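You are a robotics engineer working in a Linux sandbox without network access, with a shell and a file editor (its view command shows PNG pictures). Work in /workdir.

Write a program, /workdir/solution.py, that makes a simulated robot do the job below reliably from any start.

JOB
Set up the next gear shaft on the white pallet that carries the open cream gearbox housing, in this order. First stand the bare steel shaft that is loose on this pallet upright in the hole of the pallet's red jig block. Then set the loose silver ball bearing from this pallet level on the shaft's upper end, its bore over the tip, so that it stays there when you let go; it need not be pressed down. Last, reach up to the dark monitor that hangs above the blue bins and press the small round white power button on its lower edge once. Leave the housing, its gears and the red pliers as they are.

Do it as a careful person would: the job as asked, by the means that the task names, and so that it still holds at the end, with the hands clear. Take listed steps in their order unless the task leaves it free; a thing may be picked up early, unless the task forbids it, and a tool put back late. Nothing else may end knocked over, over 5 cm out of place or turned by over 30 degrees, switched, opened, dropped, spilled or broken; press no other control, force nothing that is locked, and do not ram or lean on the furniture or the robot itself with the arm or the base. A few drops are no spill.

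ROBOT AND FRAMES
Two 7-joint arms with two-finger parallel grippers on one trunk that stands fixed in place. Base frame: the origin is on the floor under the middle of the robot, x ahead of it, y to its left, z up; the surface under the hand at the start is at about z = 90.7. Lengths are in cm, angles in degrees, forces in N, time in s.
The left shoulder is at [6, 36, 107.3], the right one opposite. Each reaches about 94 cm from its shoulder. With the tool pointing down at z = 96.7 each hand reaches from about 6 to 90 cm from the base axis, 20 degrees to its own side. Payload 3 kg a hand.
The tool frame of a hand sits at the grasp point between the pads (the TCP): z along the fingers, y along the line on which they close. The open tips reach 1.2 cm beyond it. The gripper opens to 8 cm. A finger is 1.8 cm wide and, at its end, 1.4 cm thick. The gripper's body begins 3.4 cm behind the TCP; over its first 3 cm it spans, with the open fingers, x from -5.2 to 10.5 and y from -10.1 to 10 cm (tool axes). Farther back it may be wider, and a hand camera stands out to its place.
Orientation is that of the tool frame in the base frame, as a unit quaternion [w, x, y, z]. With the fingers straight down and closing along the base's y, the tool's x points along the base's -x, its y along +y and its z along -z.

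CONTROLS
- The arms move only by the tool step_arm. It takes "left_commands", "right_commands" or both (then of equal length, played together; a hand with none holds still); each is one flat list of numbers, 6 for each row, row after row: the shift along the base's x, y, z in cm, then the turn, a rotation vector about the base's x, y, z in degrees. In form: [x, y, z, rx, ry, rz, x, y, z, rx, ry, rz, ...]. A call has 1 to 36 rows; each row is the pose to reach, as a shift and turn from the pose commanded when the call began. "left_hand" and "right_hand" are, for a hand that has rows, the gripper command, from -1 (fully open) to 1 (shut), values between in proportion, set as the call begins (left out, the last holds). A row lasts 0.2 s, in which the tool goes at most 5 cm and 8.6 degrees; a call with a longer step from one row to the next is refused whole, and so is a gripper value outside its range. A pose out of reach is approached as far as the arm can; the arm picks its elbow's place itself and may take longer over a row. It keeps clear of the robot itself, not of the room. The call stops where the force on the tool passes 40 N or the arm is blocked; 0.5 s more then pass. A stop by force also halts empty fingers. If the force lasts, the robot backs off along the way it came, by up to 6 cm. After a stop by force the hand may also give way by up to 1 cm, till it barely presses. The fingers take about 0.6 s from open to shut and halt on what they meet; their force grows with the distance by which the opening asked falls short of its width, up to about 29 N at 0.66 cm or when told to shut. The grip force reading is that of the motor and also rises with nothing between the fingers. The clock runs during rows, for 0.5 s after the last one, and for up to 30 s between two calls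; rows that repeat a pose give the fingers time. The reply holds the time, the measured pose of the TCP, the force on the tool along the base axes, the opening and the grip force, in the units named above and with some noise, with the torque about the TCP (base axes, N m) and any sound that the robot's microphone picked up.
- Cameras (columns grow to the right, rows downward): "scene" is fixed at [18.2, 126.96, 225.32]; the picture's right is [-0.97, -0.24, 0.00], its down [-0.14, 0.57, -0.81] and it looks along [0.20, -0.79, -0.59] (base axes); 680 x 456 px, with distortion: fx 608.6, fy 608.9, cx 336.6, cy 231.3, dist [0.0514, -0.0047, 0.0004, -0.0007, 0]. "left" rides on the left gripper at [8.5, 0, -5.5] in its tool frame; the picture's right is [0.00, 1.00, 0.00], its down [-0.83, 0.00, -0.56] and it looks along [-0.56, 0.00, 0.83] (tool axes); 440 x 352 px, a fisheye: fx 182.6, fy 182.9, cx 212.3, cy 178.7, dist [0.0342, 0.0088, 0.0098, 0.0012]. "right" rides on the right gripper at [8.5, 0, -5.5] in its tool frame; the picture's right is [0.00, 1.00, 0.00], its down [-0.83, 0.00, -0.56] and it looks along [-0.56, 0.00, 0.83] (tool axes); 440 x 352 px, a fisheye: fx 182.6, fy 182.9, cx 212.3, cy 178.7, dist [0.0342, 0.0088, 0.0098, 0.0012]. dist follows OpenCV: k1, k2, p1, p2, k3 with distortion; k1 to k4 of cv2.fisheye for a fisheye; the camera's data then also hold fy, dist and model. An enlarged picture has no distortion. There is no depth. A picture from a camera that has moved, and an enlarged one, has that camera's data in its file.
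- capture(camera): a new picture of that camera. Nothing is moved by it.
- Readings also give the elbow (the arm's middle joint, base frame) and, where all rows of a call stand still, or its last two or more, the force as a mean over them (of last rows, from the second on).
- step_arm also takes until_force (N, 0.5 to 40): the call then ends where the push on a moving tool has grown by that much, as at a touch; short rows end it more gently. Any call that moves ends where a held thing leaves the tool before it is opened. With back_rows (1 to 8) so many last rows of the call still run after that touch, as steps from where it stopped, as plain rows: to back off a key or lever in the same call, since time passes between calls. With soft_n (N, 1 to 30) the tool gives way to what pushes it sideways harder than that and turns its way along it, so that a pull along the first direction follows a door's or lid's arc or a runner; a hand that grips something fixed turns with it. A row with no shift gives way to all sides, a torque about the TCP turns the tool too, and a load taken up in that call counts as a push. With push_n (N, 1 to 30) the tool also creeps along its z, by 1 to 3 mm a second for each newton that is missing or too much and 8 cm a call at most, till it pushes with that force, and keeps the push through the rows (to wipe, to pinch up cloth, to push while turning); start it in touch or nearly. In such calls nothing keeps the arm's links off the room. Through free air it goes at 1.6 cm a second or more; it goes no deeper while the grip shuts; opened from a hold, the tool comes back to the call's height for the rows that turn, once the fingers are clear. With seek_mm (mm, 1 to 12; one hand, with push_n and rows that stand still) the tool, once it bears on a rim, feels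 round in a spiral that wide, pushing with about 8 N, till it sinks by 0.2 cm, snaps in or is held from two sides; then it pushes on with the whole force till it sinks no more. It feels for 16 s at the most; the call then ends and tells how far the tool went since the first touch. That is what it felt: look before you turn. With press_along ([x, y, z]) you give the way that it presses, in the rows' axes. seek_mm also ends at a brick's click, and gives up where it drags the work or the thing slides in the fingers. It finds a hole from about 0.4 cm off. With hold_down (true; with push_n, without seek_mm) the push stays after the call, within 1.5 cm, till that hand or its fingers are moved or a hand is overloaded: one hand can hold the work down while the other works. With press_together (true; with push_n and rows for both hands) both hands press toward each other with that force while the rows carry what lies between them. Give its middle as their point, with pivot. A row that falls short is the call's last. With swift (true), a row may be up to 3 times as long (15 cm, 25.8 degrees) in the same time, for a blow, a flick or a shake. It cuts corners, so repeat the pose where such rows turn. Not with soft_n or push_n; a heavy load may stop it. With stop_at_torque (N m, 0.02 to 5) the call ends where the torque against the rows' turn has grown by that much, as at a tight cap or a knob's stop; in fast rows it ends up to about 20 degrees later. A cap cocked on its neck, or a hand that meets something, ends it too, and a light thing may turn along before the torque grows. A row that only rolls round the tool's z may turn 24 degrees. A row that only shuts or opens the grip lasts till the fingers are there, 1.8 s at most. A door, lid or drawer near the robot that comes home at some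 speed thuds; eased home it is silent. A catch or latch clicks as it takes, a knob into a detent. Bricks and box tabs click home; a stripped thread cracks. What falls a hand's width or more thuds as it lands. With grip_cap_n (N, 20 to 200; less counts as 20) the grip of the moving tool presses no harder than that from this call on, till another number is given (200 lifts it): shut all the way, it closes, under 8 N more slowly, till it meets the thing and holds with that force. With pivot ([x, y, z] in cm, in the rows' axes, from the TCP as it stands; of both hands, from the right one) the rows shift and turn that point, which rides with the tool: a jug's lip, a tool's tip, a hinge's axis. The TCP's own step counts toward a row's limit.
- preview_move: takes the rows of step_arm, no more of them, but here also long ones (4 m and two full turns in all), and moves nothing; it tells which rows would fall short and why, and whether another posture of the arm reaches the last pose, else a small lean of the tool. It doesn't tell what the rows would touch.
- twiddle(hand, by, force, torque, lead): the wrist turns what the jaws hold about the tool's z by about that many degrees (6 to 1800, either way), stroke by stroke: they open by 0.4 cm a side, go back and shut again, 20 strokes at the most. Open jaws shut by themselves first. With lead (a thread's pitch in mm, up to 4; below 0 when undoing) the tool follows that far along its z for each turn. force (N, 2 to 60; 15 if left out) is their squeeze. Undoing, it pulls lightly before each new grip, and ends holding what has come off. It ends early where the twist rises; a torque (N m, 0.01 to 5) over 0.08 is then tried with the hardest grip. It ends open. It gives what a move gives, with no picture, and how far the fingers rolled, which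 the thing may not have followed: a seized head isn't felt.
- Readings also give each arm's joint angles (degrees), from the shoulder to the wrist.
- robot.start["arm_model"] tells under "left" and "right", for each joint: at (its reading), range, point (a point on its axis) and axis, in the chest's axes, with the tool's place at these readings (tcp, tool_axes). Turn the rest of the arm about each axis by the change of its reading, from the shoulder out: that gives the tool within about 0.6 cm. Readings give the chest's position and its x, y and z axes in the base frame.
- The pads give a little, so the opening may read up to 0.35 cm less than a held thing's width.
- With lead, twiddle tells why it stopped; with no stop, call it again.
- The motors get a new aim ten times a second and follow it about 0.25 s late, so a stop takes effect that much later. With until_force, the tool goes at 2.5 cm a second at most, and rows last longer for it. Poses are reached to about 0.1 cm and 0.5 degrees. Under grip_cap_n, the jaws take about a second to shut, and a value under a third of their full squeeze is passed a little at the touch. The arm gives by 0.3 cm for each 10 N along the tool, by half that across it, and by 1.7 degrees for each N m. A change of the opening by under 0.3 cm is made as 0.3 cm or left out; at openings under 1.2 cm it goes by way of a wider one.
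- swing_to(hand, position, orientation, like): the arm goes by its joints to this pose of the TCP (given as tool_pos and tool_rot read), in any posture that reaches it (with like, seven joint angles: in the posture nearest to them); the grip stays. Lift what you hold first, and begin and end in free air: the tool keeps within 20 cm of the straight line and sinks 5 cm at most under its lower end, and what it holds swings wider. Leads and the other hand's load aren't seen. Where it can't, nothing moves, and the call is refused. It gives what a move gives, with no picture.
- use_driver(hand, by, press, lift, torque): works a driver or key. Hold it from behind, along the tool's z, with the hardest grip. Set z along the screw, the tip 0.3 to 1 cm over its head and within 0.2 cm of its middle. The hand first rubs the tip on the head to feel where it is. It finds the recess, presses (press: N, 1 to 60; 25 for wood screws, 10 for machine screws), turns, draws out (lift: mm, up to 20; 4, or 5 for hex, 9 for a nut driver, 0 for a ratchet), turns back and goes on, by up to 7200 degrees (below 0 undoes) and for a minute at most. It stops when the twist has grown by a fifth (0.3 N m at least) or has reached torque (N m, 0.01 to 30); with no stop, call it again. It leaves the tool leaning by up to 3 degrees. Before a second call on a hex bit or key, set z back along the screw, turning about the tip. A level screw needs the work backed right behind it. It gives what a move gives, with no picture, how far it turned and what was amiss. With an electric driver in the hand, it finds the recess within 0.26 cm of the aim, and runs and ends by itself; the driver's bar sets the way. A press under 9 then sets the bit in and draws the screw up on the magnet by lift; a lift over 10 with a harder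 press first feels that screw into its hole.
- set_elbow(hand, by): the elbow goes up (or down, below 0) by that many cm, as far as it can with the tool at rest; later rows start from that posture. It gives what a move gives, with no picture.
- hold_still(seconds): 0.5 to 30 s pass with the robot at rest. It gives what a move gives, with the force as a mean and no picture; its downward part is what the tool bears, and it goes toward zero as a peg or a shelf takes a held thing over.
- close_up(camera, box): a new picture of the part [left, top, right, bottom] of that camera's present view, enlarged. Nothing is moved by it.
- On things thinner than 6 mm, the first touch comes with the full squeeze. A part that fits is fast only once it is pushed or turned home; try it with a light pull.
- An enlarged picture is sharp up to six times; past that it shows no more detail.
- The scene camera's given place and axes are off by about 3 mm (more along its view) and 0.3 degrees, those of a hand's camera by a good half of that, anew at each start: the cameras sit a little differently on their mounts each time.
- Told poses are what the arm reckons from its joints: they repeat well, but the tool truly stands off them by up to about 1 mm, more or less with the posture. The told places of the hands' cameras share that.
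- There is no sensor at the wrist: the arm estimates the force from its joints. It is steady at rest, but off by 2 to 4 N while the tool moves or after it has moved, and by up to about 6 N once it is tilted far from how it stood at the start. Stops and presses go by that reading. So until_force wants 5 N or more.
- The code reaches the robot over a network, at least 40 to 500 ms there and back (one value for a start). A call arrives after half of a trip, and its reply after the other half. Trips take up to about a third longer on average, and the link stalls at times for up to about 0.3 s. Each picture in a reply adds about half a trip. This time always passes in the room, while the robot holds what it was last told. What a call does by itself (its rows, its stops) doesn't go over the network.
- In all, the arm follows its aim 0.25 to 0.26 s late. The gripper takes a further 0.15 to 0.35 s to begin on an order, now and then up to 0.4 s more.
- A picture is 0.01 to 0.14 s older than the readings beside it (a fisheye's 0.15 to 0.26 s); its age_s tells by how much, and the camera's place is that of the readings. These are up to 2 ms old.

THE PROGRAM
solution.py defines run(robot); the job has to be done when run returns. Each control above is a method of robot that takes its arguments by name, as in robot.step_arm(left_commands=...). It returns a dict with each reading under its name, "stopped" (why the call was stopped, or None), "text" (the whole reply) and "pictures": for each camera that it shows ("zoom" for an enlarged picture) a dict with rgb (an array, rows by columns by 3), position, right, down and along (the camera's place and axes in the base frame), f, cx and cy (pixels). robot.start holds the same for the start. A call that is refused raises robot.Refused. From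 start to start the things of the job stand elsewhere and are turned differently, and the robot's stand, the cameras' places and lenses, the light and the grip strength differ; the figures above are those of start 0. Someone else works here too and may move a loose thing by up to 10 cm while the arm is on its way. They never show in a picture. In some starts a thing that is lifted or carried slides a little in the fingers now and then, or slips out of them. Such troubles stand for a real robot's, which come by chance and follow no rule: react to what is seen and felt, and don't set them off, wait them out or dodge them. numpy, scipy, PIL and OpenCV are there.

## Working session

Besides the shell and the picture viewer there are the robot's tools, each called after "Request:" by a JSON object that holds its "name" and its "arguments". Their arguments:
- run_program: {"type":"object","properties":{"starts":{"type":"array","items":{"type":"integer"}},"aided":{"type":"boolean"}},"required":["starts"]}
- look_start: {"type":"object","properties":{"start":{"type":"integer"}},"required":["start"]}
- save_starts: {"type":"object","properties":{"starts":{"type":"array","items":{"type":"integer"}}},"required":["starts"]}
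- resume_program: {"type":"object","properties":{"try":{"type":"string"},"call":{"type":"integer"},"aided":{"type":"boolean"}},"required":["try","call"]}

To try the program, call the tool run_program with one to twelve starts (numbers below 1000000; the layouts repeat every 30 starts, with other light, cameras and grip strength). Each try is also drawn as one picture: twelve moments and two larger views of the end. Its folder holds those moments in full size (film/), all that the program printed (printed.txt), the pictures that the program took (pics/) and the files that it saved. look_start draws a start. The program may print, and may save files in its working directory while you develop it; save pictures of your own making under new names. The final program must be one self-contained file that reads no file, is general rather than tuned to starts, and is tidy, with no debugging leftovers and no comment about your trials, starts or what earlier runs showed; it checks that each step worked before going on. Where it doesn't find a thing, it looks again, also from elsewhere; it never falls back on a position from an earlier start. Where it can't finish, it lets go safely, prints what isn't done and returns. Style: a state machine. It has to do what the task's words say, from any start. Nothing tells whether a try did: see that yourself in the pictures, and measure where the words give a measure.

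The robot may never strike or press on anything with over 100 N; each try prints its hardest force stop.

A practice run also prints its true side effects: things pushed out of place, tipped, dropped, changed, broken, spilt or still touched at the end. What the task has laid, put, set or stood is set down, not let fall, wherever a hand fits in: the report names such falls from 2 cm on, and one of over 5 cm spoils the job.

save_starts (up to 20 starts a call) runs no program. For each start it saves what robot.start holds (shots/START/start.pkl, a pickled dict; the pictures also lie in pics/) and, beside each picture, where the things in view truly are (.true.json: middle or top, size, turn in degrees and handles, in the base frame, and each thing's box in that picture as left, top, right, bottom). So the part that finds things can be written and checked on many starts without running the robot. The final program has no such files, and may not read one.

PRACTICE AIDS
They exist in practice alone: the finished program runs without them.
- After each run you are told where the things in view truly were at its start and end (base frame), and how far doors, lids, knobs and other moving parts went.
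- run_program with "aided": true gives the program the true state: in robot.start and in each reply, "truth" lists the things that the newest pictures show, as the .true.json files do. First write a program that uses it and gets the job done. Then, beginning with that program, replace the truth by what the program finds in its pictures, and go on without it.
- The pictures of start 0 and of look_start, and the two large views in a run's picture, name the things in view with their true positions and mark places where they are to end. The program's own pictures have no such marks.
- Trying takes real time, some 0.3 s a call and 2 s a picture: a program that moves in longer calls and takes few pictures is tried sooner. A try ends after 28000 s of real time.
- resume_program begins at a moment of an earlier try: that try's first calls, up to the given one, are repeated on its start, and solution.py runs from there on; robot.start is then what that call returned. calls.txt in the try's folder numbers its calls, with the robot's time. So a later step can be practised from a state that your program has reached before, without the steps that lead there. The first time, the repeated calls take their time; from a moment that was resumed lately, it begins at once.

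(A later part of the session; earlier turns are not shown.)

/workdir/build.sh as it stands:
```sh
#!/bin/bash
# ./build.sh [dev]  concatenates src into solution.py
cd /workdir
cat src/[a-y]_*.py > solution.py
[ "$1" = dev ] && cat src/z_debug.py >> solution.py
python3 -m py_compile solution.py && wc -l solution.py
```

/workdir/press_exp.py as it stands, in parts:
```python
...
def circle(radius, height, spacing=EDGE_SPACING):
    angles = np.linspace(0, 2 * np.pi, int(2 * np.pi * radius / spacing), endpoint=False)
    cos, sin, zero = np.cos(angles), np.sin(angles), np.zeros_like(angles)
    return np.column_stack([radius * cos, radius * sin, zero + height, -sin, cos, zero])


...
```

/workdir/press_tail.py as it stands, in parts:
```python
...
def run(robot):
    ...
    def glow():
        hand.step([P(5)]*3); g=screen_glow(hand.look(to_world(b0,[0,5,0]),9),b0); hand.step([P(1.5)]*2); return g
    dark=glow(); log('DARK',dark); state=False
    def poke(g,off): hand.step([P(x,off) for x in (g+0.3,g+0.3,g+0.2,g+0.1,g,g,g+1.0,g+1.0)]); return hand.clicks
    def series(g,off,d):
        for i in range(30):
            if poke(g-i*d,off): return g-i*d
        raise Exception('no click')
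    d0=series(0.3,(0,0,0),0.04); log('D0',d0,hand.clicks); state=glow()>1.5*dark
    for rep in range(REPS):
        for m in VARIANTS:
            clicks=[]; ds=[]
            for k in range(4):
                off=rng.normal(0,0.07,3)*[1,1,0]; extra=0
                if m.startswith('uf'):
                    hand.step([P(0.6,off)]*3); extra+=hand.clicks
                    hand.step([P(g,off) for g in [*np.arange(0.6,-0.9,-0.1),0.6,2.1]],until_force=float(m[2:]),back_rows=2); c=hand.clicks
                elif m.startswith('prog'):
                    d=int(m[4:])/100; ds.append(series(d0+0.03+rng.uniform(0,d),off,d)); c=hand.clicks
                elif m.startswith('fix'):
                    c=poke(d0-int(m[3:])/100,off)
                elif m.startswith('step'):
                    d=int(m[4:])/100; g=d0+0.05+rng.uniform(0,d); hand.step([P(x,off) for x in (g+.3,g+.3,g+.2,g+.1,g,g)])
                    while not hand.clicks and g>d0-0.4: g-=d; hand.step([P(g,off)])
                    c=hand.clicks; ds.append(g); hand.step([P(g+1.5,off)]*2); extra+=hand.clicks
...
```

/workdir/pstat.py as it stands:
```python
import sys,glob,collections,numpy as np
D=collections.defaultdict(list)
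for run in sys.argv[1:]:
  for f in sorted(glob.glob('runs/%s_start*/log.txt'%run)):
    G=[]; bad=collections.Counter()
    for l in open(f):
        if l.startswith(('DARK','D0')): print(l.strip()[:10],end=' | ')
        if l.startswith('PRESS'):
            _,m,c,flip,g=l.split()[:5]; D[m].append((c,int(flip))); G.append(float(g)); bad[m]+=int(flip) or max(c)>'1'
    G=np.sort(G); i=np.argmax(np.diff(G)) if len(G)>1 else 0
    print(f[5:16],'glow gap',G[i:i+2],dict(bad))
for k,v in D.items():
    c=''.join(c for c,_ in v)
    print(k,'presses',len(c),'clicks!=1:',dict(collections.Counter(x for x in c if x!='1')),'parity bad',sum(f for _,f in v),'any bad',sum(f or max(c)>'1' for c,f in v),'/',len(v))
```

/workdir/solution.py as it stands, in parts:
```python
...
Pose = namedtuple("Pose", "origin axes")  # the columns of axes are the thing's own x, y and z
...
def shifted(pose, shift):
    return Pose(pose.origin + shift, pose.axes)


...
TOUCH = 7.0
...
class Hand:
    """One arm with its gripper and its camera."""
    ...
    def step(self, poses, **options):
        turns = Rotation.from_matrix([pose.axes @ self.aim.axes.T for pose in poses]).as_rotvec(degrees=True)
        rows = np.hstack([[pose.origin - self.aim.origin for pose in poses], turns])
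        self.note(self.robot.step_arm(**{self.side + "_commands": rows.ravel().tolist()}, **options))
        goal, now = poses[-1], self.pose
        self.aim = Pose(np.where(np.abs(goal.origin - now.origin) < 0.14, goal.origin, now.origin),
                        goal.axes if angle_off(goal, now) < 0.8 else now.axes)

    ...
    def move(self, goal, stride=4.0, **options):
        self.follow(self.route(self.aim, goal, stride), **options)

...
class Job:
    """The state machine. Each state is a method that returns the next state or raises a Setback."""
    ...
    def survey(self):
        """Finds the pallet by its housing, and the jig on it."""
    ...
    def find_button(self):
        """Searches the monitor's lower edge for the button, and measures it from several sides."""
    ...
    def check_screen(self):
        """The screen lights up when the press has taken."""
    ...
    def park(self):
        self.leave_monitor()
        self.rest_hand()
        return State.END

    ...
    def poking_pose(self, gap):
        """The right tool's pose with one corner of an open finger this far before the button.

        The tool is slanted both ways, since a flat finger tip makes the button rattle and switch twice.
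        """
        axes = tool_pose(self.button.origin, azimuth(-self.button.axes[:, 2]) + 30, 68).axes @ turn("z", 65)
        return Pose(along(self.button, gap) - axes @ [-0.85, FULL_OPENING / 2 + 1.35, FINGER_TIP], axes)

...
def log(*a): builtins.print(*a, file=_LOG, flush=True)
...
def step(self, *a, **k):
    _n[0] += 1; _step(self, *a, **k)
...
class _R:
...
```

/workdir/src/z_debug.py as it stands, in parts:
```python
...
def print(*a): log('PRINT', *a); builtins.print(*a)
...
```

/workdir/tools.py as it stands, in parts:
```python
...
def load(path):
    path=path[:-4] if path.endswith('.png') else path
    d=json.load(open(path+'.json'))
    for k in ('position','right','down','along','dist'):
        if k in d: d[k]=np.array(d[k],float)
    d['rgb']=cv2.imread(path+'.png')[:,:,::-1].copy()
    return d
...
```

```bash
cd /workdir; python3 pstat.py 026; grep -h "^PRESS" runs/026_start0/log.txt | head -30
```

```text
DARK 0.341 | DARK 0.620 | D0 0.06 1 | 026_start0/ glow gap [0.62 1.39] {'uf7': 0, 'prog04': 7, 'step04': 4, 'fix05': 6, 'fix15': 8, 'fix30': 10}
DARK 0.343 | DARK 0.493 | D0 0.06 1 | 026_start2/ glow gap [0.69 1.48] {'uf7': 1, 'prog04': 4, 'step04': 6, 'fix05': 4, 'fix15': 7, 'fix30': 10}
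uf7 presses 80 clicks!=1: {} parity bad 1 any bad 1 / 20
prog04 presses 80 clicks!=1: {'2': 2} parity bad 10 any bad 11 / 20
step04 presses 80 clicks!=1: {'3': 1, '2': 1} parity bad 10 any bad 10 / 20
fix05 presses 80 clicks!=1: {'0': 33} parity bad 10 any bad 10 / 20
fix15 presses 80 clicks!=1: {'2': 13, '3': 2, '0': 3} parity bad 9 any bad 15 / 20
fix30 presses 80 clicks!=1: {'3': 16, '2': 37, '4': 1} parity bad 8 any bad 20 / 20
PRESS uf7 1111 0 1.70 []
PRESS prog04 1111 1 0.62 [0.01 0.   0.05 0.02]
PRESS step04 1111 0 0.61 [0.06 0.09 0.03 0.15]
PRESS fix05 1111 0 0.61 []
PRESS fix15 2111 0 0.61 []
PRESS fix30 3312 1 1.45 []
PRESS uf7 1111 0 1.52 []
PRESS prog04 1111 1 0.59 [-0.02 -0.1  -0.08 -0.09]
PRESS step04 1111 1 1.40 [ 0.05  0.   -0.01  0.01]
PRESS fix05 0101 1 0.59 []
PRESS fix15 1111 1 1.40 []
PRESS fix30 2222 1 0.60 []
PRESS uf7 1111 0 0.60 []
PRESS prog04 1111 1 1.49 [-0.   -0.02  0.02 -0.01]
PRESS step04 1131 1 0.58 [0.04 0.06 0.05 0.04]
PRESS fix05 1101 1 0.62 []
PRESS fix15 2132 0 0.60 []
PRESS fix30 3112 0 0.59 []
PRESS uf7 1111 0 0.56 []
PRESS prog04 1111 1 1.43 [-0.01  0.04 -0.    0.03]
PRESS step04 1111 0 1.55 [ 0.03 -0.04  0.04  0.04]
PRESS fix05 1111 0 1.67 []
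PRESS fix15 2111 0 1.54 []
PRESS fix30 3312 0 1.55 []
PRESS uf7 1111 0 1.43 []
PRESS prog04 1111 0 1.42 [-0.03  0.02  0.05 -0.01]
PRESS step04 1111 0 1.42 [ 0.04  0.05  0.01 -0.02]
PRESS fix05 1110 1 1.51 []
PRESS fix15 1111 1 0.61 []
PRESS fix30 3332 0 0.58 []
```

```bash
cd /workdir && python3 - <<'E'
s=open('press_tail.py').read()
s=s.replace("np.arange(0.6,-0.9,-0.1),0.6,2.1]],until_force=float(m[2:])","np.arange(0.6,-0.9,-int(m[2:])/100),0.6,2.1]],until_force=TOUCH")
s=s.replace("    d0=series(0.3,(0,0,0),0.04); log('D0',d0,hand.clicks); state=glow()>1.5*dark\n","    d0=0.06\n")
open('press_tail.py','w').write(s)
E
./build.sh dev && cat press_tail.py >> solution.py && echo "REPS=14; VARIANTS=['uf10','uf20','uf35']" >> solution.py
```

```text
1277 solution.py
```

Request:
{"name": "run_program", "arguments": {"starts": [5,10,11,19,22]}}

```text
start 5: the program ran to its end; ended at 996 s after 498 calls; force stops 0; side effects: none; picture: runs/027_start5/film.png
truly, at the start (base frame, cm): steel shaft middle [57.6, -10.7, 97.4], turned -18.0 degrees; near jig's hole top [64.7, 1.7, 92.8], turned 1.0 degrees; ball bearing middle [64.0, 14.4, 92.7], turned 177.0 degrees; mouth of the shaft's upper journal top [57.6, -10.7, 101.9], turned -18.0 degrees; oil bottle middle [88.2, -27.2, 126.3], turned -180.0 degrees; thumb screw middle [66.5, 59.3, 100.8], turned 180.0 degrees; 4 mm hex driver bit middle [89.4, 19.7, 108.2], turned -180.0 degrees; input shaft middle [44.9, -9.3, 99.8], turned to -0.0 degrees (shut 0.0, open 360.0); small gear assembly middle [44.5, -9.3, 99.8], turned -180.0 degrees; 5 mm hex driver bit middle [89.4, 18.1, 108.2], turned -180.0 degrees; parts bin middle [99.4, -41.0, 129.4], turned -180.0 degrees; cross screwdriver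 middle [77.0, 43.0, 93.5], turned -172.0 degrees; track roller middle [68.6, -34.6, 88.0], turned to 0.0 degrees (shut 0.0, open 360.0); track roller middle [68.6, -39.2, 88.0], turned to 0.0 degrees (shut 0.0, open 360.0); track roller middle [68.6, -30.1, 88.0], turned to 0.0 degrees (shut 0.0, open 360.0); gearbox cover middle [66.5, 69.1, 102.9], turned 180.0 degrees
truly, at the end (base frame, cm): steel shaft middle [57.6, -10.7, 97.4], turned -18.0 degrees; near jig's hole top [64.7, 1.7, 92.8], turned 1.0 degrees; ball bearing middle [64.0, 14.4, 92.7], turned 177.0 degrees; mouth of the shaft's upper journal top [57.6, -10.7, 101.9], turned -18.0 degrees; monitor power button middle [82.0, -2.7, 146.6], slid to -0.0 (shut 0.0, open 0.2); track roller middle [36.0, -39.2, 88.0], turned to 0.0 degrees (shut 0.0, open 360.0); track roller middle [36.0, -34.6, 88.0], turned to 0.0 degrees (shut 0.0, open 360.0); track roller middle [36.0, -43.7, 88.0], turned to 0.0 degrees (shut 0.0, open 360.0); track roller middle [36.0, -30.1, 88.0], turned to 0.0 degrees (shut 0.0, open 360.0); track roller middle [36.0, -48.3, 88.0], turned to 0.0 degrees (shut 0.0, open 360.0); small gear assembly middle [44.5, -9.3, 99.8], turned -180.0 degrees; input shaft middle [44.9, -9.3, 99.8], turned to -0.0 degrees (shut 0.0, open 360.0); track roller middle [36.0, -25.5, 88.0], turned to 0.0 degrees (shut 0.0, open 360.0); thumb screw middle [66.5, 59.3, 100.8], turned 180.0 degrees; track roller middle [36.0, 24.5, 88.0], turned to 0.0 degrees (shut 0.0, open 360.0); track roller middle [36.0, -52.8, 88.0], turned to 0.0 degrees (shut 0.0, open 360.0)
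truly, parts that move: input shaft turns from 0 (shut) to 360 (open) degrees: -0 at the start, -0 to -0 on the way, -0 at the end; track roller turns from 0 (shut) to 360 (open) degrees: 0 at the start, 0 to 0 on the way, 0 at the end; track roller turns from 0 (shut) to 360 (open) degrees: 0 at the start, 0 to 0 on the way, 0 at the end; track roller turns from 0 (shut) to 360 (open) degrees: 0 at the start, 0 to 0 on the way, 0 at the end; track roller turns from 0 (shut) to 360 (open) degrees: 0 at the start, 0 to 0 on the way, 0 at the end; track roller turns from 0 (shut) to 360 (open) degrees: 0 at the start, 0 to 0 on the way, 0 at the end; track roller turns from 0 (shut) to 360 (open) degrees: 0 at the start, 0 to 0 on the way, 0 at the end; track roller turns from 0 (shut) to 360 (open) degrees: 0 at the start, 0 to 0 on the way, 0 at the end

start 10: the program ran to its end; ended at 974 s after 498 calls; force stops 0; side effects: none; picture: runs/027_start10/film.png
truly, at the start (base frame, cm): steel shaft middle [45.1, -15.4, 97.4], turned 119.0 degrees; near jig's hole top [56.7, -16.4, 92.8], turned -2.0 degrees; ball bearing middle [56.1, 4.6, 92.7], turned 121.0 degrees; mouth of the shaft's upper journal top [45.1, -15.4, 101.9], turned 119.0 degrees; monitor power button middle [72.0, -7.7, 146.6], slid to -0.0 (shut 0.0, open 0.2); oil bottle middle [78.2, -32.2, 126.3], turned -180.0 degrees; nut middle [84.7, -25.0, 124.7], turned 165.0 degrees; nut middle [84.8, -22.5, 124.7], turned 142.0 degrees; nut middle [84.8, -20.3, 124.7], turned 119.0 degrees; circlip middle [87.9, -44.2, 124.4], turned 170.0 degrees; nut middle [87.2, -25.1, 124.7], turned 73.0 degrees; nut middle [84.5, -18.2, 124.7], turned 96.0 degrees; nut middle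 [87.0, -22.7, 124.7], turned 50.0 degrees; circlip middle [87.8, -48.2, 124.4], turned 100.0 degrees; parts bin middle [86.9, -21.5, 129.4], turned 180.0 degrees; nut middle [87.1, -20.3, 124.7], turned 27.0 degrees
truly, at the end (base frame, cm): steel shaft middle [45.1, -15.4, 97.4], turned 119.0 degrees; near jig's hole top [56.7, -16.4, 92.8], turned -2.0 degrees; ball bearing middle [56.1, 4.6, 92.7], turned 121.0 degrees; mouth of the shaft's upper journal top [45.1, -15.4, 101.9], turned 119.0 degrees; monitor power button middle [72.0, -7.7, 146.6], slid to -0.0 (shut 0.0, open 0.2); thumb screw middle [56.5, 54.3, 100.8], turned 180.0 degrees; input shaft middle [34.9, -14.3, 99.8], turned to -0.0 degrees (shut 0.0, open 360.0); small gear assembly middle [34.5, -14.3, 99.8], turned -180.0 degrees; gearbox cover middle [56.5, 64.1, 102.9], turned 180.0 degrees; oil bottle middle [78.2, -32.2, 126.3], turned -180.0 degrees; oil bottle cap middle [78.2, -32.2, 130.2], turned -180.0 degrees; track roller middle [58.6, -39.6, 88.0], turned to 0.0 degrees (shut 0.0, open 360.0); track roller middle [58.6, -35.1, 88.0], turned to 0.0 degrees (shut 0.0, open 360.0); track roller middle [58.6, -44.2, 88.0], turned to 0.0 degrees (shut 0.0, open 360.0); finished output shaft middle [56.4, 65.5, 99.8], turned to 0.0 degrees (shut 0.0, open 360.0); cross screwdriver middle [67.0, 38.0, 93.5], turned -172.0 degrees
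truly, parts that move: monitor power button slides from 0 (shut) to 2 (open) mm: -0 at the start, -0 to -0 on the way, -0 at the end; input shaft turns from 0 (shut) to 360 (open) degrees: -0 at the start, -0 to -0 on the way, -0 at the end; track roller turns from 0 (shut) to 360 (open) degrees: 0 at the start, 0 to 0 on the way, 0 at the end; track roller turns from 0 (shut) to 360 (open) degrees: 0 at the start, 0 to 0 on the way, 0 at the end; track roller turns from 0 (shut) to 360 (open) degrees: 0 at the start, 0 to 0 on the way, 0 at the end; track roller turns from 0 (shut) to 360 (open) degrees: 0 at the start, 0 to 0 on the way, 0 at the end; press ram slides from 0 (shut) to 61 (open) mm: -0 at the start, -0 to -0 on the way, -0 at the end; track roller turns from 0 (shut) to 360 (open) degrees: 0 at the start, 0 to 0 on the way, 0 at the end

start 11: the program ran to its end; ended at 986 s after 498 calls; force stops 0; side effects: none; picture: runs/027_start11/film.png
truly, at the start (base frame, cm): steel shaft middle [55.7, -15.8, 97.4], turned 21.0 degrees; near jig's hole top [57.2, -1.1, 92.8], turned 180.0 degrees; ball bearing middle [61.5, 10.5, 92.7], turned -18.0 degrees; mouth of the shaft's upper journal top [55.7, -15.8, 101.9], turned 21.0 degrees; thumb screw middle [61.5, 59.3, 100.8], turned 180.0 degrees; parts bin middle [94.4, -41.0, 129.4], turned -180.0 degrees; 4 mm hex driver bit middle [84.4, 19.7, 108.2], turned -180.0 degrees; 5 mm hex driver bit middle [84.4, 18.1, 108.2], turned -180.0 degrees; parts bin middle [91.9, -16.5, 129.4], turned 180.0 degrees; cross screwdriver middle [72.0, 43.0, 93.5], turned -172.0 degrees; track roller middle [63.6, -34.6, 88.0], turned to 0.0 degrees (shut 0.0, open 360.0); track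 roller middle [63.6, -39.2, 88.0], turned to 0.0 degrees (shut 0.0, open 360.0); track roller middle [63.6, -30.1, 88.0], turned to 0.0 degrees (shut 0.0, open 360.0); gearbox cover middle [61.5, 69.1, 102.9], turned 180.0 degrees; track roller middle [63.6, -43.7, 88.0], turned to 0.0 degrees (shut 0.0, open 360.0); press ram middle [97.5, 51.5, 121.4], slid to -0.0 (shut 0.0, open 6.1)
truly, at the end (base frame, cm): steel shaft middle [55.7, -15.8, 97.4], turned 21.0 degrees; near jig's hole top [57.2, -1.1, 92.8], turned 180.0 degrees; ball bearing middle [61.5, 10.5, 92.7], turned -18.0 degrees; mouth of the shaft's upper journal top [55.7, -15.8, 101.9], turned 21.0 degrees; monitor power button middle [77.0, -2.7, 146.6], slid to -0.0 (shut 0.0, open 0.2); thumb screw middle [61.5, 59.3, 100.8], turned 180.0 degrees; track roller middle [31.0, -39.2, 88.0], turned to 0.0 degrees (shut 0.0, open 360.0); track roller middle [31.0, -34.6, 88.0], turned to 0.0 degrees (shut 0.0, open 360.0); input shaft middle [39.9, -9.3, 99.8], turned to -0.0 degrees (shut 0.0, open 360.0); track roller middle [31.0, -43.7, 88.0], turned to 0.0 degrees (shut 0.0, open 360.0); small gear assembly middle [39.5, -9.3, 99.8], turned -180.0 degrees; track roller middle [31.0, -30.1, 88.0], turned to 0.0 degrees (shut 0.0, open 360.0); track roller middle [31.0, -48.3, 88.0], turned to 0.0 degrees (shut 0.0, open 360.0); track roller middle [31.0, -25.5, 88.0], turned to 0.0 degrees (shut 0.0, open 360.0); track roller middle [31.0, 24.5, 88.0], turned to 0.0 degrees (shut 0.0, open 360.0); gearbox cover middle [41.4, -71.8, 102.9], turned -180.0 degrees
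truly, parts that move: track roller turns from 0 (shut) to 360 (open) degrees: 0 at the start, 0 to 0 on the way, 0 at the end; track roller turns from 0 (shut) to 360 (open) degrees: 0 at the start, 0 to 0 on the way, 0 at the end; track roller turns from 0 (shut) to 360 (open) degrees: 0 at the start, 0 to 0 on the way, 0 at the end; track roller turns from 0 (shut) to 360 (open) degrees: 0 at the start, 0 to 0 on the way, 0 at the end; press ram slides from 0 (shut) to 61 (open) mm: -0 at the start, -0 to -0 on the way, -0 at the end; track roller turns from 0 (shut) to 360 (open) degrees: 0 at the start, 0 to 0 on the way, 0 at the end; track roller turns from 0 (shut) to 360 (open) degrees: 0 at the start, 0 to 0 on the way, 0 at the end; input shaft turns from 0 (shut) to 360 (open) degrees: -0 at the start, -0 to -0 on the way, -0 at the end

start 19: the program ran to its end; ended at 840 s after 498 calls; force stops 0; side effects: none; picture: runs/027_start19/film.png
truly, at the start (base frame, cm): steel shaft middle [51.2, -20.9, 97.4], turned -14.0 degrees; near jig's hole top [60.4, -11.6, 92.8], turned -2.0 degrees; ball bearing middle [57.6, -0.6, 92.7], turned -130.0 degrees; mouth of the shaft's upper journal top [51.2, -20.9, 101.9], turned -14.0 degrees; thumb screw middle [61.5, 54.3, 100.8], turned 180.0 degrees; parts bin middle [91.9, -21.5, 129.4], turned 180.0 degrees; parts bin middle [94.4, -46.0, 129.4], turned -180.0 degrees; green acknowledge button middle [88.5, 21.4, 111.1], slid to -0.0 (shut 0.0, open 0.3); gearbox cover middle [61.5, 64.1, 102.9], turned 180.0 degrees; cross screwdriver middle [72.0, 38.0, 93.5], turned -172.0 degrees; input shaft middle [39.9, -14.3, 99.8], turned to -0.0 degrees (shut 0.0, open 360.0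); small gear assembly middle [39.5, -14.3, 99.8], turned -180.0 degrees; 5 mm hex driver bit middle [84.4, 13.1, 108.2], turned -180.0 degrees; press ram middle [97.5, 46.5, 121.4], slid to -0.0 (shut 0.0, open 6.1); finished output shaft middle [61.4, 65.5, 99.8], turned to 0.0 degrees (shut 0.0, open 360.0); track roller middle [63.6, -35.1, 88.0], turned to 0.0 degrees (shut 0.0, open 360.0)
truly, at the end (base frame, cm): steel shaft middle [51.2, -20.9, 97.4], turned -14.0 degrees; near jig's hole top [60.4, -11.6, 92.8], turned -2.0 degrees; ball bearing middle [57.6, -0.6, 92.7], turned -130.0 degrees; mouth of the shaft's upper journal top [51.2, -20.9, 101.9], turned -14.0 degrees; monitor power button middle [77.0, -7.7, 146.6], slid to -0.0 (shut 0.0, open 0.2); thumb screw middle [61.5, 54.3, 100.8], turned 180.0 degrees; input shaft middle [39.9, -14.3, 99.8], turned to -0.0 degrees (shut 0.0, open 360.0); small gear assembly middle [39.5, -14.3, 99.8], turned -180.0 degrees; track roller middle [31.0, -39.6, 88.0], turned to 0.0 degrees (shut 0.0, open 360.0); track roller middle [31.0, -35.1, 88.0], turned to 0.0 degrees (shut 0.0, open 360.0); track roller middle [31.0, -44.2, 88.0], turned to 0.0 degrees (shut 0.0, open 360.0); track roller middle [31.0, -30.5, 88.0], turned to 0.0 degrees (shut 0.0, open 360.0); gearbox cover middle [61.5, 64.1, 102.9], turned 180.0 degrees; track roller middle [31.0, -48.7, 88.0], turned to 0.0 degrees (shut 0.0, open 360.0); large gear assembly middle [39.5, -7.7, 99.8], turned -180.0 degrees; output shaft middle [39.4, -7.7, 99.8], turned to 0.0 degrees (shut 0.0, open 360.0)
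truly, parts that move: green acknowledge button slides from 0 (shut) to 3 (open) mm: -0 at the start, -0 to -0 on the way, -0 at the end; input shaft turns from 0 (shut) to 360 (open) degrees: -0 at the start, -0 to -0 on the way, -0 at the end; press ram slides from 0 (shut) to 61 (open) mm: -0 at the start, -0 to -0 on the way, -0 at the end; finished output shaft turns from 0 (shut) to 360 (open) degrees: 0 at the start, 0 to 0 on the way, 0 at the end; track roller turns from 0 (shut) to 360 (open) degrees: 0 at the start, 0 to 0 on the way, 0 at the end; track roller turns from 0 (shut) to 360 (open) degrees: 0 at the start, 0 to 0 on the way, 0 at the end; track roller turns from 0 (shut) to 360 (open) degrees: 0 at the start, 0 to 0 on the way, 0 at the end; track roller turns from 0 (shut) to 360 (open) degrees: 0 at the start, 0 to 0 on the way, 0 at the end

start 22: the program ran to its end; ended at 858 s after 498 calls; force stops 0; side effects: none; picture: runs/027_start22/film.png
truly, at the start (base frame, cm): steel shaft middle [53.1, -11.3, 97.4], turned -140.0 degrees; near jig's hole top [58.8, 0.9, 92.8], turned 3.0 degrees; ball bearing middle [57.7, 14.0, 92.7], turned -69.0 degrees; mouth of the shaft's upper journal top [53.1, -11.3, 101.9], turned -140.0 degrees; oil bottle cap middle [83.2, -22.2, 130.2], turned -180.0 degrees; oil bottle middle [83.2, -22.2, 126.3], turned -180.0 degrees; 5 mm hex driver bit middle [84.4, 23.1, 108.2], turned -180.0 degrees; parts bin middle [94.4, -36.0, 129.4], turned -180.0 degrees; thumb screw middle [61.5, 64.3, 100.8], turned 180.0 degrees; cross screwdriver middle [72.0, 48.0, 93.5], turned -172.0 degrees; parts bin middle [91.9, -11.5, 129.4], turned 180.0 degrees; track roller middle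 [63.6, -34.2, 88.0], turned to 0.0 degrees (shut 0.0, open 360.0); track roller middle [63.6, -38.7, 88.0], turned to 0.0 degrees (shut 0.0, open 360.0); track roller middle [63.6, -29.6, 88.0], turned to 0.0 degrees (shut 0.0, open 360.0); track roller middle [63.6, 29.5, 88.0], turned to 0.0 degrees (shut 0.0, open 360.0); track roller middle [63.6, -43.3, 88.0], turned to 0.0 degrees (shut 0.0, open 360.0)
truly, at the end (base frame, cm): steel shaft middle [53.1, -11.3, 97.4], turned -140.0 degrees; near jig's hole top [58.8, 0.9, 92.8], turned 3.0 degrees; ball bearing middle [57.7, 14.0, 92.7], turned -69.0 degrees; mouth of the shaft's upper journal top [53.1, -11.3, 101.9], turned -140.0 degrees; monitor power button middle [77.0, 2.3, 146.6], slid to -0.0 (shut 0.0, open 0.2); gearbox cover middle [41.4, -66.8, 102.9], turned -180.0 degrees; pliers handle middle [46.9, 17.0, 92.6], turned to 30.0 degrees (shut 0.0, open 38.0); track roller middle [31.0, -38.7, 88.0], turned to 0.0 degrees (shut 0.0, open 360.0); track roller middle [31.0, -34.2, 88.0], turned to 0.0 degrees (shut 0.0, open 360.0); track roller middle [31.0, -43.3, 88.0], turned to 0.0 degrees (shut 0.0, open 360.0); track roller middle [31.0, -29.6, 88.0], turned to 0.0 degrees (shut 0.0, open 360.0); track roller middle [31.0, 29.5, 88.0], turned to 0.0 degrees (shut 0.0, open 360.0); track roller middle [31.0, -47.8, 88.0], turned to 0.0 degrees (shut 0.0, open 360.0); thumb screw middle [61.5, 64.3, 100.8], turned 180.0 degrees; circlip pliers middle [45.7, 12.8, 92.6], turned -34.0 degrees; track roller middle [31.0, -25.1, 88.0], turned to 0.0 degrees (shut 0.0, open 360.0)
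truly, parts that move: track roller turns from 0 (shut) to 360 (open) degrees: 0 at the start, 0 to 0 on the way, 0 at the end; track roller turns from 0 (shut) to 360 (open) degrees: 0 at the start, 0 to 0 on the way, 0 at the end; track roller turns from 0 (shut) to 360 (open) degrees: 0 at the start, 0 to 0 on the way, 0 at the end; track roller turns from 0 (shut) to 360 (open) degrees: 0 at the start, 0 to 0 on the way, 0 at the end; track roller turns from 0 (shut) to 360 (open) degrees: 0 at the start, 0 to 0 on the way, 0 at the end; track roller turns from 0 (shut) to 360 (open) degrees: 0 at the start, 0 to 0 on the way, 0 at the end; track roller turns from 0 (shut) to 360 (open) degrees: 0 at the start, 0 to 0 on the way, 0 at the end; track roller turns from 0 (shut) to 360 (open) degrees: 0 at the start, 0 to 0 on the way, 0 at the end
```

```bash
cd /workdir; python3 pstat.py 027; grep -c "" runs/027_start10/log.txt; grep "touch in row" runs/027_start10/log.txt | sed -n '1,14p' | sed 's/elbow.*q \[[^]]*\]//' | cut -c1-170
```

```text
DARK 0.342 | DARK 0.681 | 027_start10 glow gap [0.73 1.39] {'uf10': 6, 'uf20': 7, 'uf35': 14}
DARK 0.340 | DARK 0.627 | 027_start11 glow gap [0.82 1.46] {'uf10': 3, 'uf20': 1, 'uf35': 5}
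DARK 0.345 | DARK 0.672 | 027_start19 glow gap [0.81 1.37] {'uf10': 0, 'uf20': 2, 'uf35': 2}
DARK 0.337 | DARK 0.612 | 027_start22 glow gap [0.68 1.39] {'uf10': 5, 'uf20': 1, 'uf35': 5}
DARK 0.339 | DARK 0.476 | 027_start5/ glow gap [0.53 1.65] {'uf10': 3, 'uf20': 6, 'uf35': 12}
uf10 presses 280 clicks!=1: {'2': 9} parity bad 13 any bad 17 / 70
uf20 presses 280 clicks!=1: {'2': 10, '4': 1} parity bad 16 any bad 17 / 70
uf35 presses 280 clicks!=1: {'2': 55, '3': 8, '4': 1} parity bad 28 any bad 38 / 70
559
    32 t=66.1 r [ 66.56  -9.49 141.86] yaw -49 tilt 68.1 open 7.99 F [5.6, 1.0, 0.1]   ['a touch in row 11; it went on from row 16', 'heard: click']
    34 t=71.5 r [ 66.64  -9.45 141.79] yaw -49 tilt 68.3 open 7.99 F [3.6, -1.6, 1.3]   ['a touch in row 11; it went on from row 16', 'heard: click']
    36 t=76.9 r [ 66.61  -9.62 141.87] yaw -49 tilt 68.1 open 7.99 F [3.5, 1.8, -0.1]   ['a touch in row 12; it went on from row 16', 'heard: click']
    38 t=82.2 r [ 66.67  -9.5  141.7 ] yaw -49 tilt 68.1 open 7.99 F [3.6, -0.5, -0.1]   ['a touch in row 12; it went on from row 16', 'heard: click']
    43 t=89.6 r [ 66.66  -9.39 141.82] yaw -49 tilt 68.1 open 7.99 F [4.5, 0.9, 1.1]   ['a touch in row 7; it went on from row 9', 'heard: click, click']
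    45 t=94.2 r [ 66.57  -9.33 141.7 ] yaw -49 tilt 68.0 open 7.99 F [3.1, 1.7, -0.9]   ['a touch in row 7; it went on from row 9', 'heard: click']
    47 t=98.7 r [ 66.55  -9.56 141.91] yaw -49 tilt 68.0 open 7.99 F [3.4, 0.3, 0.0]   ['a touch in row 7; it went on from row 9', 'heard: click']
    49 t=103.9 r [ 66.62  -9.27 141.87] yaw -49 tilt 68.0 open 7.99 F [2.8, 0.7, -0.6]   ['a touch in row 7; it went on from row 9', 'heard: click']
    54 t=111.6 r [ 66.55  -9.55 141.96] yaw -49 tilt 68.0 open 7.99 F [4.1, 0.9, 1.3]   ['a touch in row 5; it went on from row 6', 'heard: click, click']
    56 t=115.7 r [ 66.64  -9.39 141.72] yaw -49 tilt 68.0 open 7.99 F [5.1, 0.0, -0.4]   ['a touch in row 5; it went on from row 6', 'heard: click, click']
    58 t=119.8 r [ 66.59  -9.37 141.83] yaw -49 tilt 68.0 open 7.99 F [4.8, 0.1, -0.4]   ['a touch in row 5; it went on from row 6', 'heard: click, click']
    60 t=124.0 r [ 66.49  -9.59 141.96] yaw -49 tilt 68.0 open 7.99 F [3.0, -0.5, -1.4]   ['a touch in row 5; it went on from row 6', 'heard: click']
    65 t=132.1 r [ 66.63  -9.45 141.81] yaw -49 tilt 68.1 open 7.99 F [4.8, 1.9, 0.8]   ['a touch in row 11; it went on from row 16', 'heard: click']
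    67 t=137.3 r [ 66.59  -9.41 142.  ] yaw -49 tilt 68.0 open 7.99 F [4.1, 1.1, 0.6]   ['a touch in row 11; it went on from row 16', 'heard: click']
```

```bash
cd /workdir && for d in runs/026_* runs/027_*; do echo $d $(grep -h BUTTON $d/log.txt) $(grep -h "fit0[3-5] jig_edges 4" $d/log.txt | sed 's/.*\] (array/(/'); grep "touch in row" $d/log.txt | grep "from row 16" | sed 's/.*touch in row \([0-9]*\).*/\1/' | sort -n | uniq -c | tr '\n' ' '; grep "touch in row" $d/log.txt | head -1 | sed 's/.*elbow/elbow/' | cut -c1-70; done; python3 - <<'E'
import json,glob
for f in sorted(glob.glob('/workdir/shots/10/pics/*.true.json')):
    d=json.load(open(f))
    for t in (d if isinstance(d,list) else d['things']):
        if 'power' in t['name']: print(t)
E
```

```text
runs/026_start0 BUTTON [ 71.93 2.41 146.79] [-0.96 0.24 -0.15] right
      5 9      15 10      14 11       6 12 elbow [ 15 -32 138] q [-17   4  50  92 -45  24 111]  ['a touch in row 
runs/026_start2 BUTTON [ 76.89 -2.73 146.69] [-0.96 0.24 -0.13] right
     11 10      15 11      12 12       2 13 elbow [ 18 -34 138] q [-19   9  47  88 -39  22 101]  ['a touch in row 
runs/027_start10 BUTTON [ 71.79 -7.82 146.65] [-0.96 0.25 -0.14] right
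      7 10      36 11      12 12       1 13 elbow [  9 -30 139] q [-28 -11  48 106  -2  13  76]  ['a touch in row 
runs/027_start11 BUTTON [ 76.87 -2.35 146.69] [-0.96 0.25 -0.14] right
     12 10      24 11      19 12       1 13 elbow [ 18 -34 138] q [-20  10  50  87 -44  23 106]  ['a touch in row 
runs/027_start19 BUTTON [ 77.01 -7.66 146.82] [-0.96 0.24 -0.13] right
      2 8       8 9      30 10      15 11       1 12 elbow [ 15 -33 139] q [-18   3  40  95 -23  16  88]  ['a touch in row 
runs/027_start22 BUTTON [ 77.07 2.35 146.74] [-0.96 0.25 -0.14] right
      9 8      18 9      25 10       4 11 elbow [ 15 -22 136] q [-95 -21 114  84   8  20  76]  ['a touch in row 
runs/027_start5 BUTTON [ 81.86 -2.76 146.64] [-0.96 0.23 -0.15] right
      2 9      19 10      22 11      13 12 elbow [ 18 -23 134] q [-111  -24  124   78   24   21   60]  ['a touch 
{'name': 'monitor power button', 'centre': [72.0, -7.7, 146.6], 'handles': [[71.8, -7.7, 146.6]], 'moves': 'slides', 'axis': [0.97, -0.21, 0.15], 'now': -0.0, 'shut_open': [0.0, 0.2]}
{'name': 'monitor power button', 'centre': [72.0, -7.7, 146.6], 'handles': [[71.8, -7.7, 146.6]], 'moves': 'slides', 'axis': [0.97, -0.21, 0.15], 'now': -0.0, 'shut_open': [0.0, 0.2]}
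{'name': 'monitor power button', 'centre': [72.0, -7.7, 146.6], 'handles': [[71.8, -7.7, 146.6]], 'moves': 'slides', 'axis': [0.97, -0.21, 0.15], 'now': -0.0, 'shut_open': [0.0, 0.2], 'box': [429, 140, 433, 146]}
```

```bash
cd /workdir && cat > press_map.py <<'E'

_note2=Hand.note
def _n2(self,r):
    _note2(self,r); self.clicks=0 if r is self.robot.start else sum(l.count('click') for l in r['text'].split('\n') if l.startswith('heard')); self.said=r.get('text','')
Hand.note=_n2
def run(robot):
    global DRAW
    import re
    DRAW=False
    job=Job(_R(robot)); job.survey(); job.steps_done=2; job.find_button(); hand=job.hand
    o=job.button.origin; true=np.array([71.8+5*round((o[0]-71.8)/5),2.3+5*round((o[1]-2.3)/5),146.58])
    log('BUTTON',o-true,job.button.axes,hand.side); job.button=b0=Pose(true,job.button.axes)
    rng=np.random.default_rng(int(o[0]*10000))
    def P(gap,off=(0,0,0)): return shifted(job.poking_pose(gap),b0.axes@np.array(off,float))
    job.check_screen(); hand.move(P(8)); hand.move(P(2.5),1.5)
    for k in range(N):
        r,a=0.5*np.sqrt(rng.uniform()),rng.uniform(0,2*np.pi); off=np.array([r*np.cos(a),r*np.sin(a),rng.uniform(-.17,.17)])
        hand.step([P(0.6,off)]*3)
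        hand.step([P(g,off) for g in [*np.arange(0.6,-0.9,-0.35),0.6,2.1]],until_force=TOUCH,back_rows=2)
        log('MAP','%.3f %.3f %.3f'%tuple(off),hand.clicks,(re.findall(r'touch in row (\d+)',hand.said) or ['0'])[0])
    hand.move(P(8))
    job.park()
E
./build.sh dev && cat press_map.py >> solution.py && echo "N=300" >> solution.py
```

```text
1277 solution.py
```

Request:
{"name": "run_program", "arguments": {"starts": [10,19,5]}}

```text
start 10: the program ran to its end; ended at 1298 s after 633 calls; force stops 0; side effects: none; picture: runs/028_start10/film.png
truly, at the start (base frame, cm): steel shaft middle [45.1, -15.4, 97.4], turned 119.0 degrees; near jig's hole top [56.7, -16.4, 92.8], turned -2.0 degrees; ball bearing middle [56.1, 4.6, 92.7], turned 121.0 degrees; mouth of the shaft's upper journal top [45.1, -15.4, 101.9], turned 119.0 degrees; monitor power button middle [72.0, -7.7, 146.6], slid to -0.0 (shut 0.0, open 0.2); oil bottle middle [78.2, -32.2, 126.3], turned -180.0 degrees; nut middle [84.7, -25.0, 124.7], turned 165.0 degrees; nut middle [84.8, -22.5, 124.7], turned 142.0 degrees; nut middle [84.8, -20.3, 124.7], turned 119.0 degrees; circlip middle [87.9, -44.2, 124.4], turned 170.0 degrees; nut middle [87.2, -25.1, 124.7], turned 73.0 degrees; nut middle [84.5, -18.2, 124.7], turned 96.0 degrees; nut middle [87.0, -22.7, 124.7], turned 50.0 degrees; circlip middle [87.8, -48.2, 124.4], turned 100.0 degrees; parts bin middle [86.9, -21.5, 129.4], turned 180.0 degrees; nut middle [87.1, -20.3, 124.7], turned 27.0 degrees
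truly, at the end (base frame, cm): steel shaft middle [45.1, -15.4, 97.4], turned 119.0 degrees; near jig's hole top [56.7, -16.4, 92.8], turned -2.0 degrees; ball bearing middle [56.1, 4.6, 92.7], turned 121.0 degrees; mouth of the shaft's upper journal top [45.1, -15.4, 101.9], turned 119.0 degrees; monitor power button middle [72.0, -7.7, 146.6], slid to -0.0 (shut 0.0, open 0.2); thumb screw middle [56.5, 54.3, 100.8], turned 180.0 degrees; input shaft middle [34.9, -14.3, 99.8], turned to -0.0 degrees (shut 0.0, open 360.0); small gear assembly middle [34.5, -14.3, 99.8], turned -180.0 degrees; gearbox cover middle [56.5, 64.1, 102.9], turned 180.0 degrees; oil bottle middle [78.2, -32.2, 126.3], turned -180.0 degrees; oil bottle cap middle [78.2, -32.2, 130.2], turned -180.0 degrees; track roller middle [58.6, -39.6, 88.0], turned to 0.0 degrees (shut 0.0, open 360.0); track roller middle [58.6, -35.1, 88.0], turned to 0.0 degrees (shut 0.0, open 360.0); track roller middle [58.6, -44.2, 88.0], turned to 0.0 degrees (shut 0.0, open 360.0); finished output shaft middle [56.4, 65.5, 99.8], turned to 0.0 degrees (shut 0.0, open 360.0); cross screwdriver middle [67.0, 38.0, 93.5], turned -172.0 degrees
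truly, parts that move: monitor power button slides from 0 (shut) to 2 (open) mm: -0 at the start, -0 to -0 on the way, -0 at the end; input shaft turns from 0 (shut) to 360 (open) degrees: -0 at the start, -0 to -0 on the way, -0 at the end; track roller turns from 0 (shut) to 360 (open) degrees: 0 at the start, 0 to 0 on the way, 0 at the end; track roller turns from 0 (shut) to 360 (open) degrees: 0 at the start, 0 to 0 on the way, 0 at the end; track roller turns from 0 (shut) to 360 (open) degrees: 0 at the start, 0 to 0 on the way, 0 at the end; track roller turns from 0 (shut) to 360 (open) degrees: 0 at the start, 0 to 0 on the way, 0 at the end; press ram slides from 0 (shut) to 61 (open) mm: -0 at the start, -0 to -0 on the way, -0 at the end; track roller turns from 0 (shut) to 360 (open) degrees: 0 at the start, 0 to 0 on the way, 0 at the end

start 19: the program ran to its end; ended at 1159 s after 633 calls; force stops 0; side effects: none; picture: runs/028_start19/film.png
truly, at the start (base frame, cm): steel shaft middle [51.2, -20.9, 97.4], turned -14.0 degrees; near jig's hole top [60.4, -11.6, 92.8], turned -2.0 degrees; ball bearing middle [57.6, -0.6, 92.7], turned -130.0 degrees; mouth of the shaft's upper journal top [51.2, -20.9, 101.9], turned -14.0 degrees; thumb screw middle [61.5, 54.3, 100.8], turned 180.0 degrees; parts bin middle [91.9, -21.5, 129.4], turned 180.0 degrees; parts bin middle [94.4, -46.0, 129.4], turned -180.0 degrees; green acknowledge button middle [88.5, 21.4, 111.1], slid to -0.0 (shut 0.0, open 0.3); gearbox cover middle [61.5, 64.1, 102.9], turned 180.0 degrees; cross screwdriver middle [72.0, 38.0, 93.5], turned -172.0 degrees; input shaft middle [39.9, -14.3, 99.8], turned to -0.0 degrees (shut 0.0, open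 360.0); small gear assembly middle [39.5, -14.3, 99.8], turned -180.0 degrees; 5 mm hex driver bit middle [84.4, 13.1, 108.2], turned -180.0 degrees; press ram middle [97.5, 46.5, 121.4], slid to -0.0 (shut 0.0, open 6.1); finished output shaft middle [61.4, 65.5, 99.8], turned to 0.0 degrees (shut 0.0, open 360.0); track roller middle [63.6, -35.1, 88.0], turned to 0.0 degrees (shut 0.0, open 360.0)
truly, at the end (base frame, cm): steel shaft middle [51.2, -20.9, 97.4], turned -14.0 degrees; near jig's hole top [60.4, -11.6, 92.8], turned -2.0 degrees; ball bearing middle [57.6, -0.6, 92.7], turned -130.0 degrees; mouth of the shaft's upper journal top [51.2, -20.9, 101.9], turned -14.0 degrees; monitor power button middle [77.0, -7.7, 146.6], slid to -0.0 (shut 0.0, open 0.2); thumb screw middle [61.5, 54.3, 100.8], turned 180.0 degrees; input shaft middle [39.9, -14.3, 99.8], turned to -0.0 degrees (shut 0.0, open 360.0); small gear assembly middle [39.5, -14.3, 99.8], turned -180.0 degrees; track roller middle [31.0, -39.6, 88.0], turned to 0.0 degrees (shut 0.0, open 360.0); track roller middle [31.0, -35.1, 88.0], turned to 0.0 degrees (shut 0.0, open 360.0); track roller middle [31.0, -44.2, 88.0], turned to 0.0 degrees (shut 0.0, open 360.0); track roller middle [31.0, -30.5, 88.0], turned to 0.0 degrees (shut 0.0, open 360.0); gearbox cover middle [61.5, 64.1, 102.9], turned 180.0 degrees; track roller middle [31.0, -48.7, 88.0], turned to 0.0 degrees (shut 0.0, open 360.0); large gear assembly middle [39.5, -7.7, 99.8], turned -180.0 degrees; output shaft middle [39.4, -7.7, 99.8], turned to 0.0 degrees (shut 0.0, open 360.0)
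truly, parts that move: green acknowledge button slides from 0 (shut) to 3 (open) mm: -0 at the start, -0 to -0 on the way, -0 at the end; input shaft turns from 0 (shut) to 360 (open) degrees: -0 at the start, -0 to -0 on the way, -0 at the end; press ram slides from 0 (shut) to 61 (open) mm: -0 at the start, -0 to -0 on the way, -0 at the end; finished output shaft turns from 0 (shut) to 360 (open) degrees: 0 at the start, 0 to 0 on the way, 0 at the end; track roller turns from 0 (shut) to 360 (open) degrees: 0 at the start, 0 to 0 on the way, 0 at the end; track roller turns from 0 (shut) to 360 (open) degrees: 0 at the start, 0 to 0 on the way, 0 at the end; track roller turns from 0 (shut) to 360 (open) degrees: 0 at the start, 0 to 0 on the way, 0 at the end; track roller turns from 0 (shut) to 360 (open) degrees: 0 at the start, 0 to 0 on the way, 0 at the end

start 5: the program ran to its end; ended at 1344 s after 633 calls; force stops 0; side effects: none; picture: runs/028_start5/film.png
truly, at the start (base frame, cm): steel shaft middle [57.6, -10.7, 97.4], turned -18.0 degrees; near jig's hole top [64.7, 1.7, 92.8], turned 1.0 degrees; ball bearing middle [64.0, 14.4, 92.7], turned 177.0 degrees; mouth of the shaft's upper journal top [57.6, -10.7, 101.9], turned -18.0 degrees; oil bottle middle [88.2, -27.2, 126.3], turned -180.0 degrees; thumb screw middle [66.5, 59.3, 100.8], turned 180.0 degrees; 4 mm hex driver bit middle [89.4, 19.7, 108.2], turned -180.0 degrees; input shaft middle [44.9, -9.3, 99.8], turned to -0.0 degrees (shut 0.0, open 360.0); small gear assembly middle [44.5, -9.3, 99.8], turned -180.0 degrees; 5 mm hex driver bit middle [89.4, 18.1, 108.2], turned -180.0 degrees; parts bin middle [99.4, -41.0, 129.4], turned -180.0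 degrees; cross screwdriver middle [77.0, 43.0, 93.5], turned -172.0 degrees; track roller middle [68.6, -34.6, 88.0], turned to 0.0 degrees (shut 0.0, open 360.0); track roller middle [68.6, -39.2, 88.0], turned to 0.0 degrees (shut 0.0, open 360.0); track roller middle [68.6, -30.1, 88.0], turned to 0.0 degrees (shut 0.0, open 360.0); gearbox cover middle [66.5, 69.1, 102.9], turned 180.0 degrees
truly, at the end (base frame, cm): steel shaft middle [57.6, -10.7, 97.4], turned -18.0 degrees; near jig's hole top [64.7, 1.7, 92.8], turned 1.0 degrees; ball bearing middle [64.0, 14.4, 92.7], turned 177.0 degrees; mouth of the shaft's upper journal top [57.6, -10.7, 101.9], turned -18.0 degrees; monitor power button middle [82.0, -2.7, 146.6], slid to -0.0 (shut 0.0, open 0.2); track roller middle [36.0, -39.2, 88.0], turned to 0.0 degrees (shut 0.0, open 360.0); track roller middle [36.0, -34.6, 88.0], turned to 0.0 degrees (shut 0.0, open 360.0); track roller middle [36.0, -43.7, 88.0], turned to 0.0 degrees (shut 0.0, open 360.0); track roller middle [36.0, -30.1, 88.0], turned to 0.0 degrees (shut 0.0, open 360.0); small gear assembly middle [44.5, -9.3, 99.8], turned -180.0 degrees; input shaft middle [44.9, -9.3, 99.8], turned to -0.0 degrees (shut 0.0, open 360.0); track roller middle [36.0, -48.3, 88.0], turned to 0.0 degrees (shut 0.0, open 360.0); track roller middle [36.0, -25.5, 88.0], turned to 0.0 degrees (shut 0.0, open 360.0); thumb screw middle [66.5, 59.3, 100.8], turned 180.0 degrees; track roller middle [36.0, 24.5, 88.0], turned to 0.0 degrees (shut 0.0, open 360.0); track roller middle [36.0, -52.8, 88.0], turned to 0.0 degrees (shut 0.0, open 360.0)
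truly, parts that move: input shaft turns from 0 (shut) to 360 (open) degrees: -0 at the start, -0 to -0 on the way, -0 at the end; track roller turns from 0 (shut) to 360 (open) degrees: 0 at the start, 0 to 0 on the way, 0 at the end; track roller turns from 0 (shut) to 360 (open) degrees: 0 at the start, 0 to 0 on the way, 0 at the end; track roller turns from 0 (shut) to 360 (open) degrees: 0 at the start, 0 to 0 on the way, 0 at the end; track roller turns from 0 (shut) to 360 (open) degrees: 0 at the start, 0 to 0 on the way, 0 at the end; track roller turns from 0 (shut) to 360 (open) degrees: 0 at the start, 0 to 0 on the way, 0 at the end; track roller turns from 0 (shut) to 360 (open) degrees: 0 at the start, 0 to 0 on the way, 0 at the end; track roller turns from 0 (shut) to 360 (open) degrees: 0 at the start, 0 to 0 on the way, 0 at the end
```

```bash
cd /workdir; cat > pmap.py <<'E'
import sys,glob,numpy as np,cv2
ims=[]
for f in sorted(glob.glob('runs/%s_start*/log.txt'%sys.argv[1])):
    L=open(f).read()
    print(f[5:16],L[L.index('BUTTON'):][:110].replace('\n',' '))
    M=np.array([l.split()[1:] for l in L.split('\n') if l.startswith('MAP')],float)
    im=np.full((440,440,3),255,np.uint8); cv2.circle(im,(220,220),216,(0,0,0),1)
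    for u,v,w,c,row in M:
        cv2.circle(im,(int(220+360*u),int(220-360*v)),5,[(255,0,0),(0,170,0),(0,0,255)][int(min(c,2))],-1)
    cv2.putText(im,f[9:16],(5,20),0,.6,(0,0,0)); ims.append(im)
    print(' multi',(M[:,3]>1).mean().round(2),'none',(M[:,3]==0).mean().round(2),'by w',[(M[(M[:,2]>a)&(M[:,2]<=a+.05),3]>1).mean().round(2) for a in np.arange(-.175,.17,.05)])
cv2.imwrite('view/a.png',np.hstack(ims))
E
python3 pmap.py 028
```

```text
028_start10 BUTTON [ 0.04 -0.07  0.08] [[-0.23 -0.15 -0.96]  [-0.97 -0.04  0.24]  [-0.08  0.99 -0.14]] right STATE check_s
 multi 0.52 none 0.0 by w [np.float64(0.52), np.float64(0.57), np.float64(0.55), np.float64(0.64), np.float64(0.59), np.float64(0.4), np.float64(0.31)]
028_start19 BUTTON [0.08 0.02 0.12] [[-0.21 -0.15 -0.97]  [-0.97 -0.03  0.22]  [-0.06  0.99 -0.14]] right STATE check_scre
 multi 0.04 none 0.0 by w [np.float64(0.0), np.float64(0.06), np.float64(0.04), np.float64(0.02), np.float64(0.08), np.float64(0.03), np.float64(0.05)]
028_start5/ BUTTON [ 0.05 -0.04  0.15] [[-0.23 -0.16 -0.96]  [-0.97 -0.03  0.23]  [-0.07  0.99 -0.15]] right STATE check_s
 multi 0.34 none 0.0 by w [np.float64(0.36), np.float64(0.43), np.float64(0.31), np.float64(0.31), np.float64(0.2), np.float64(0.43), np.float64(0.34)]
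```

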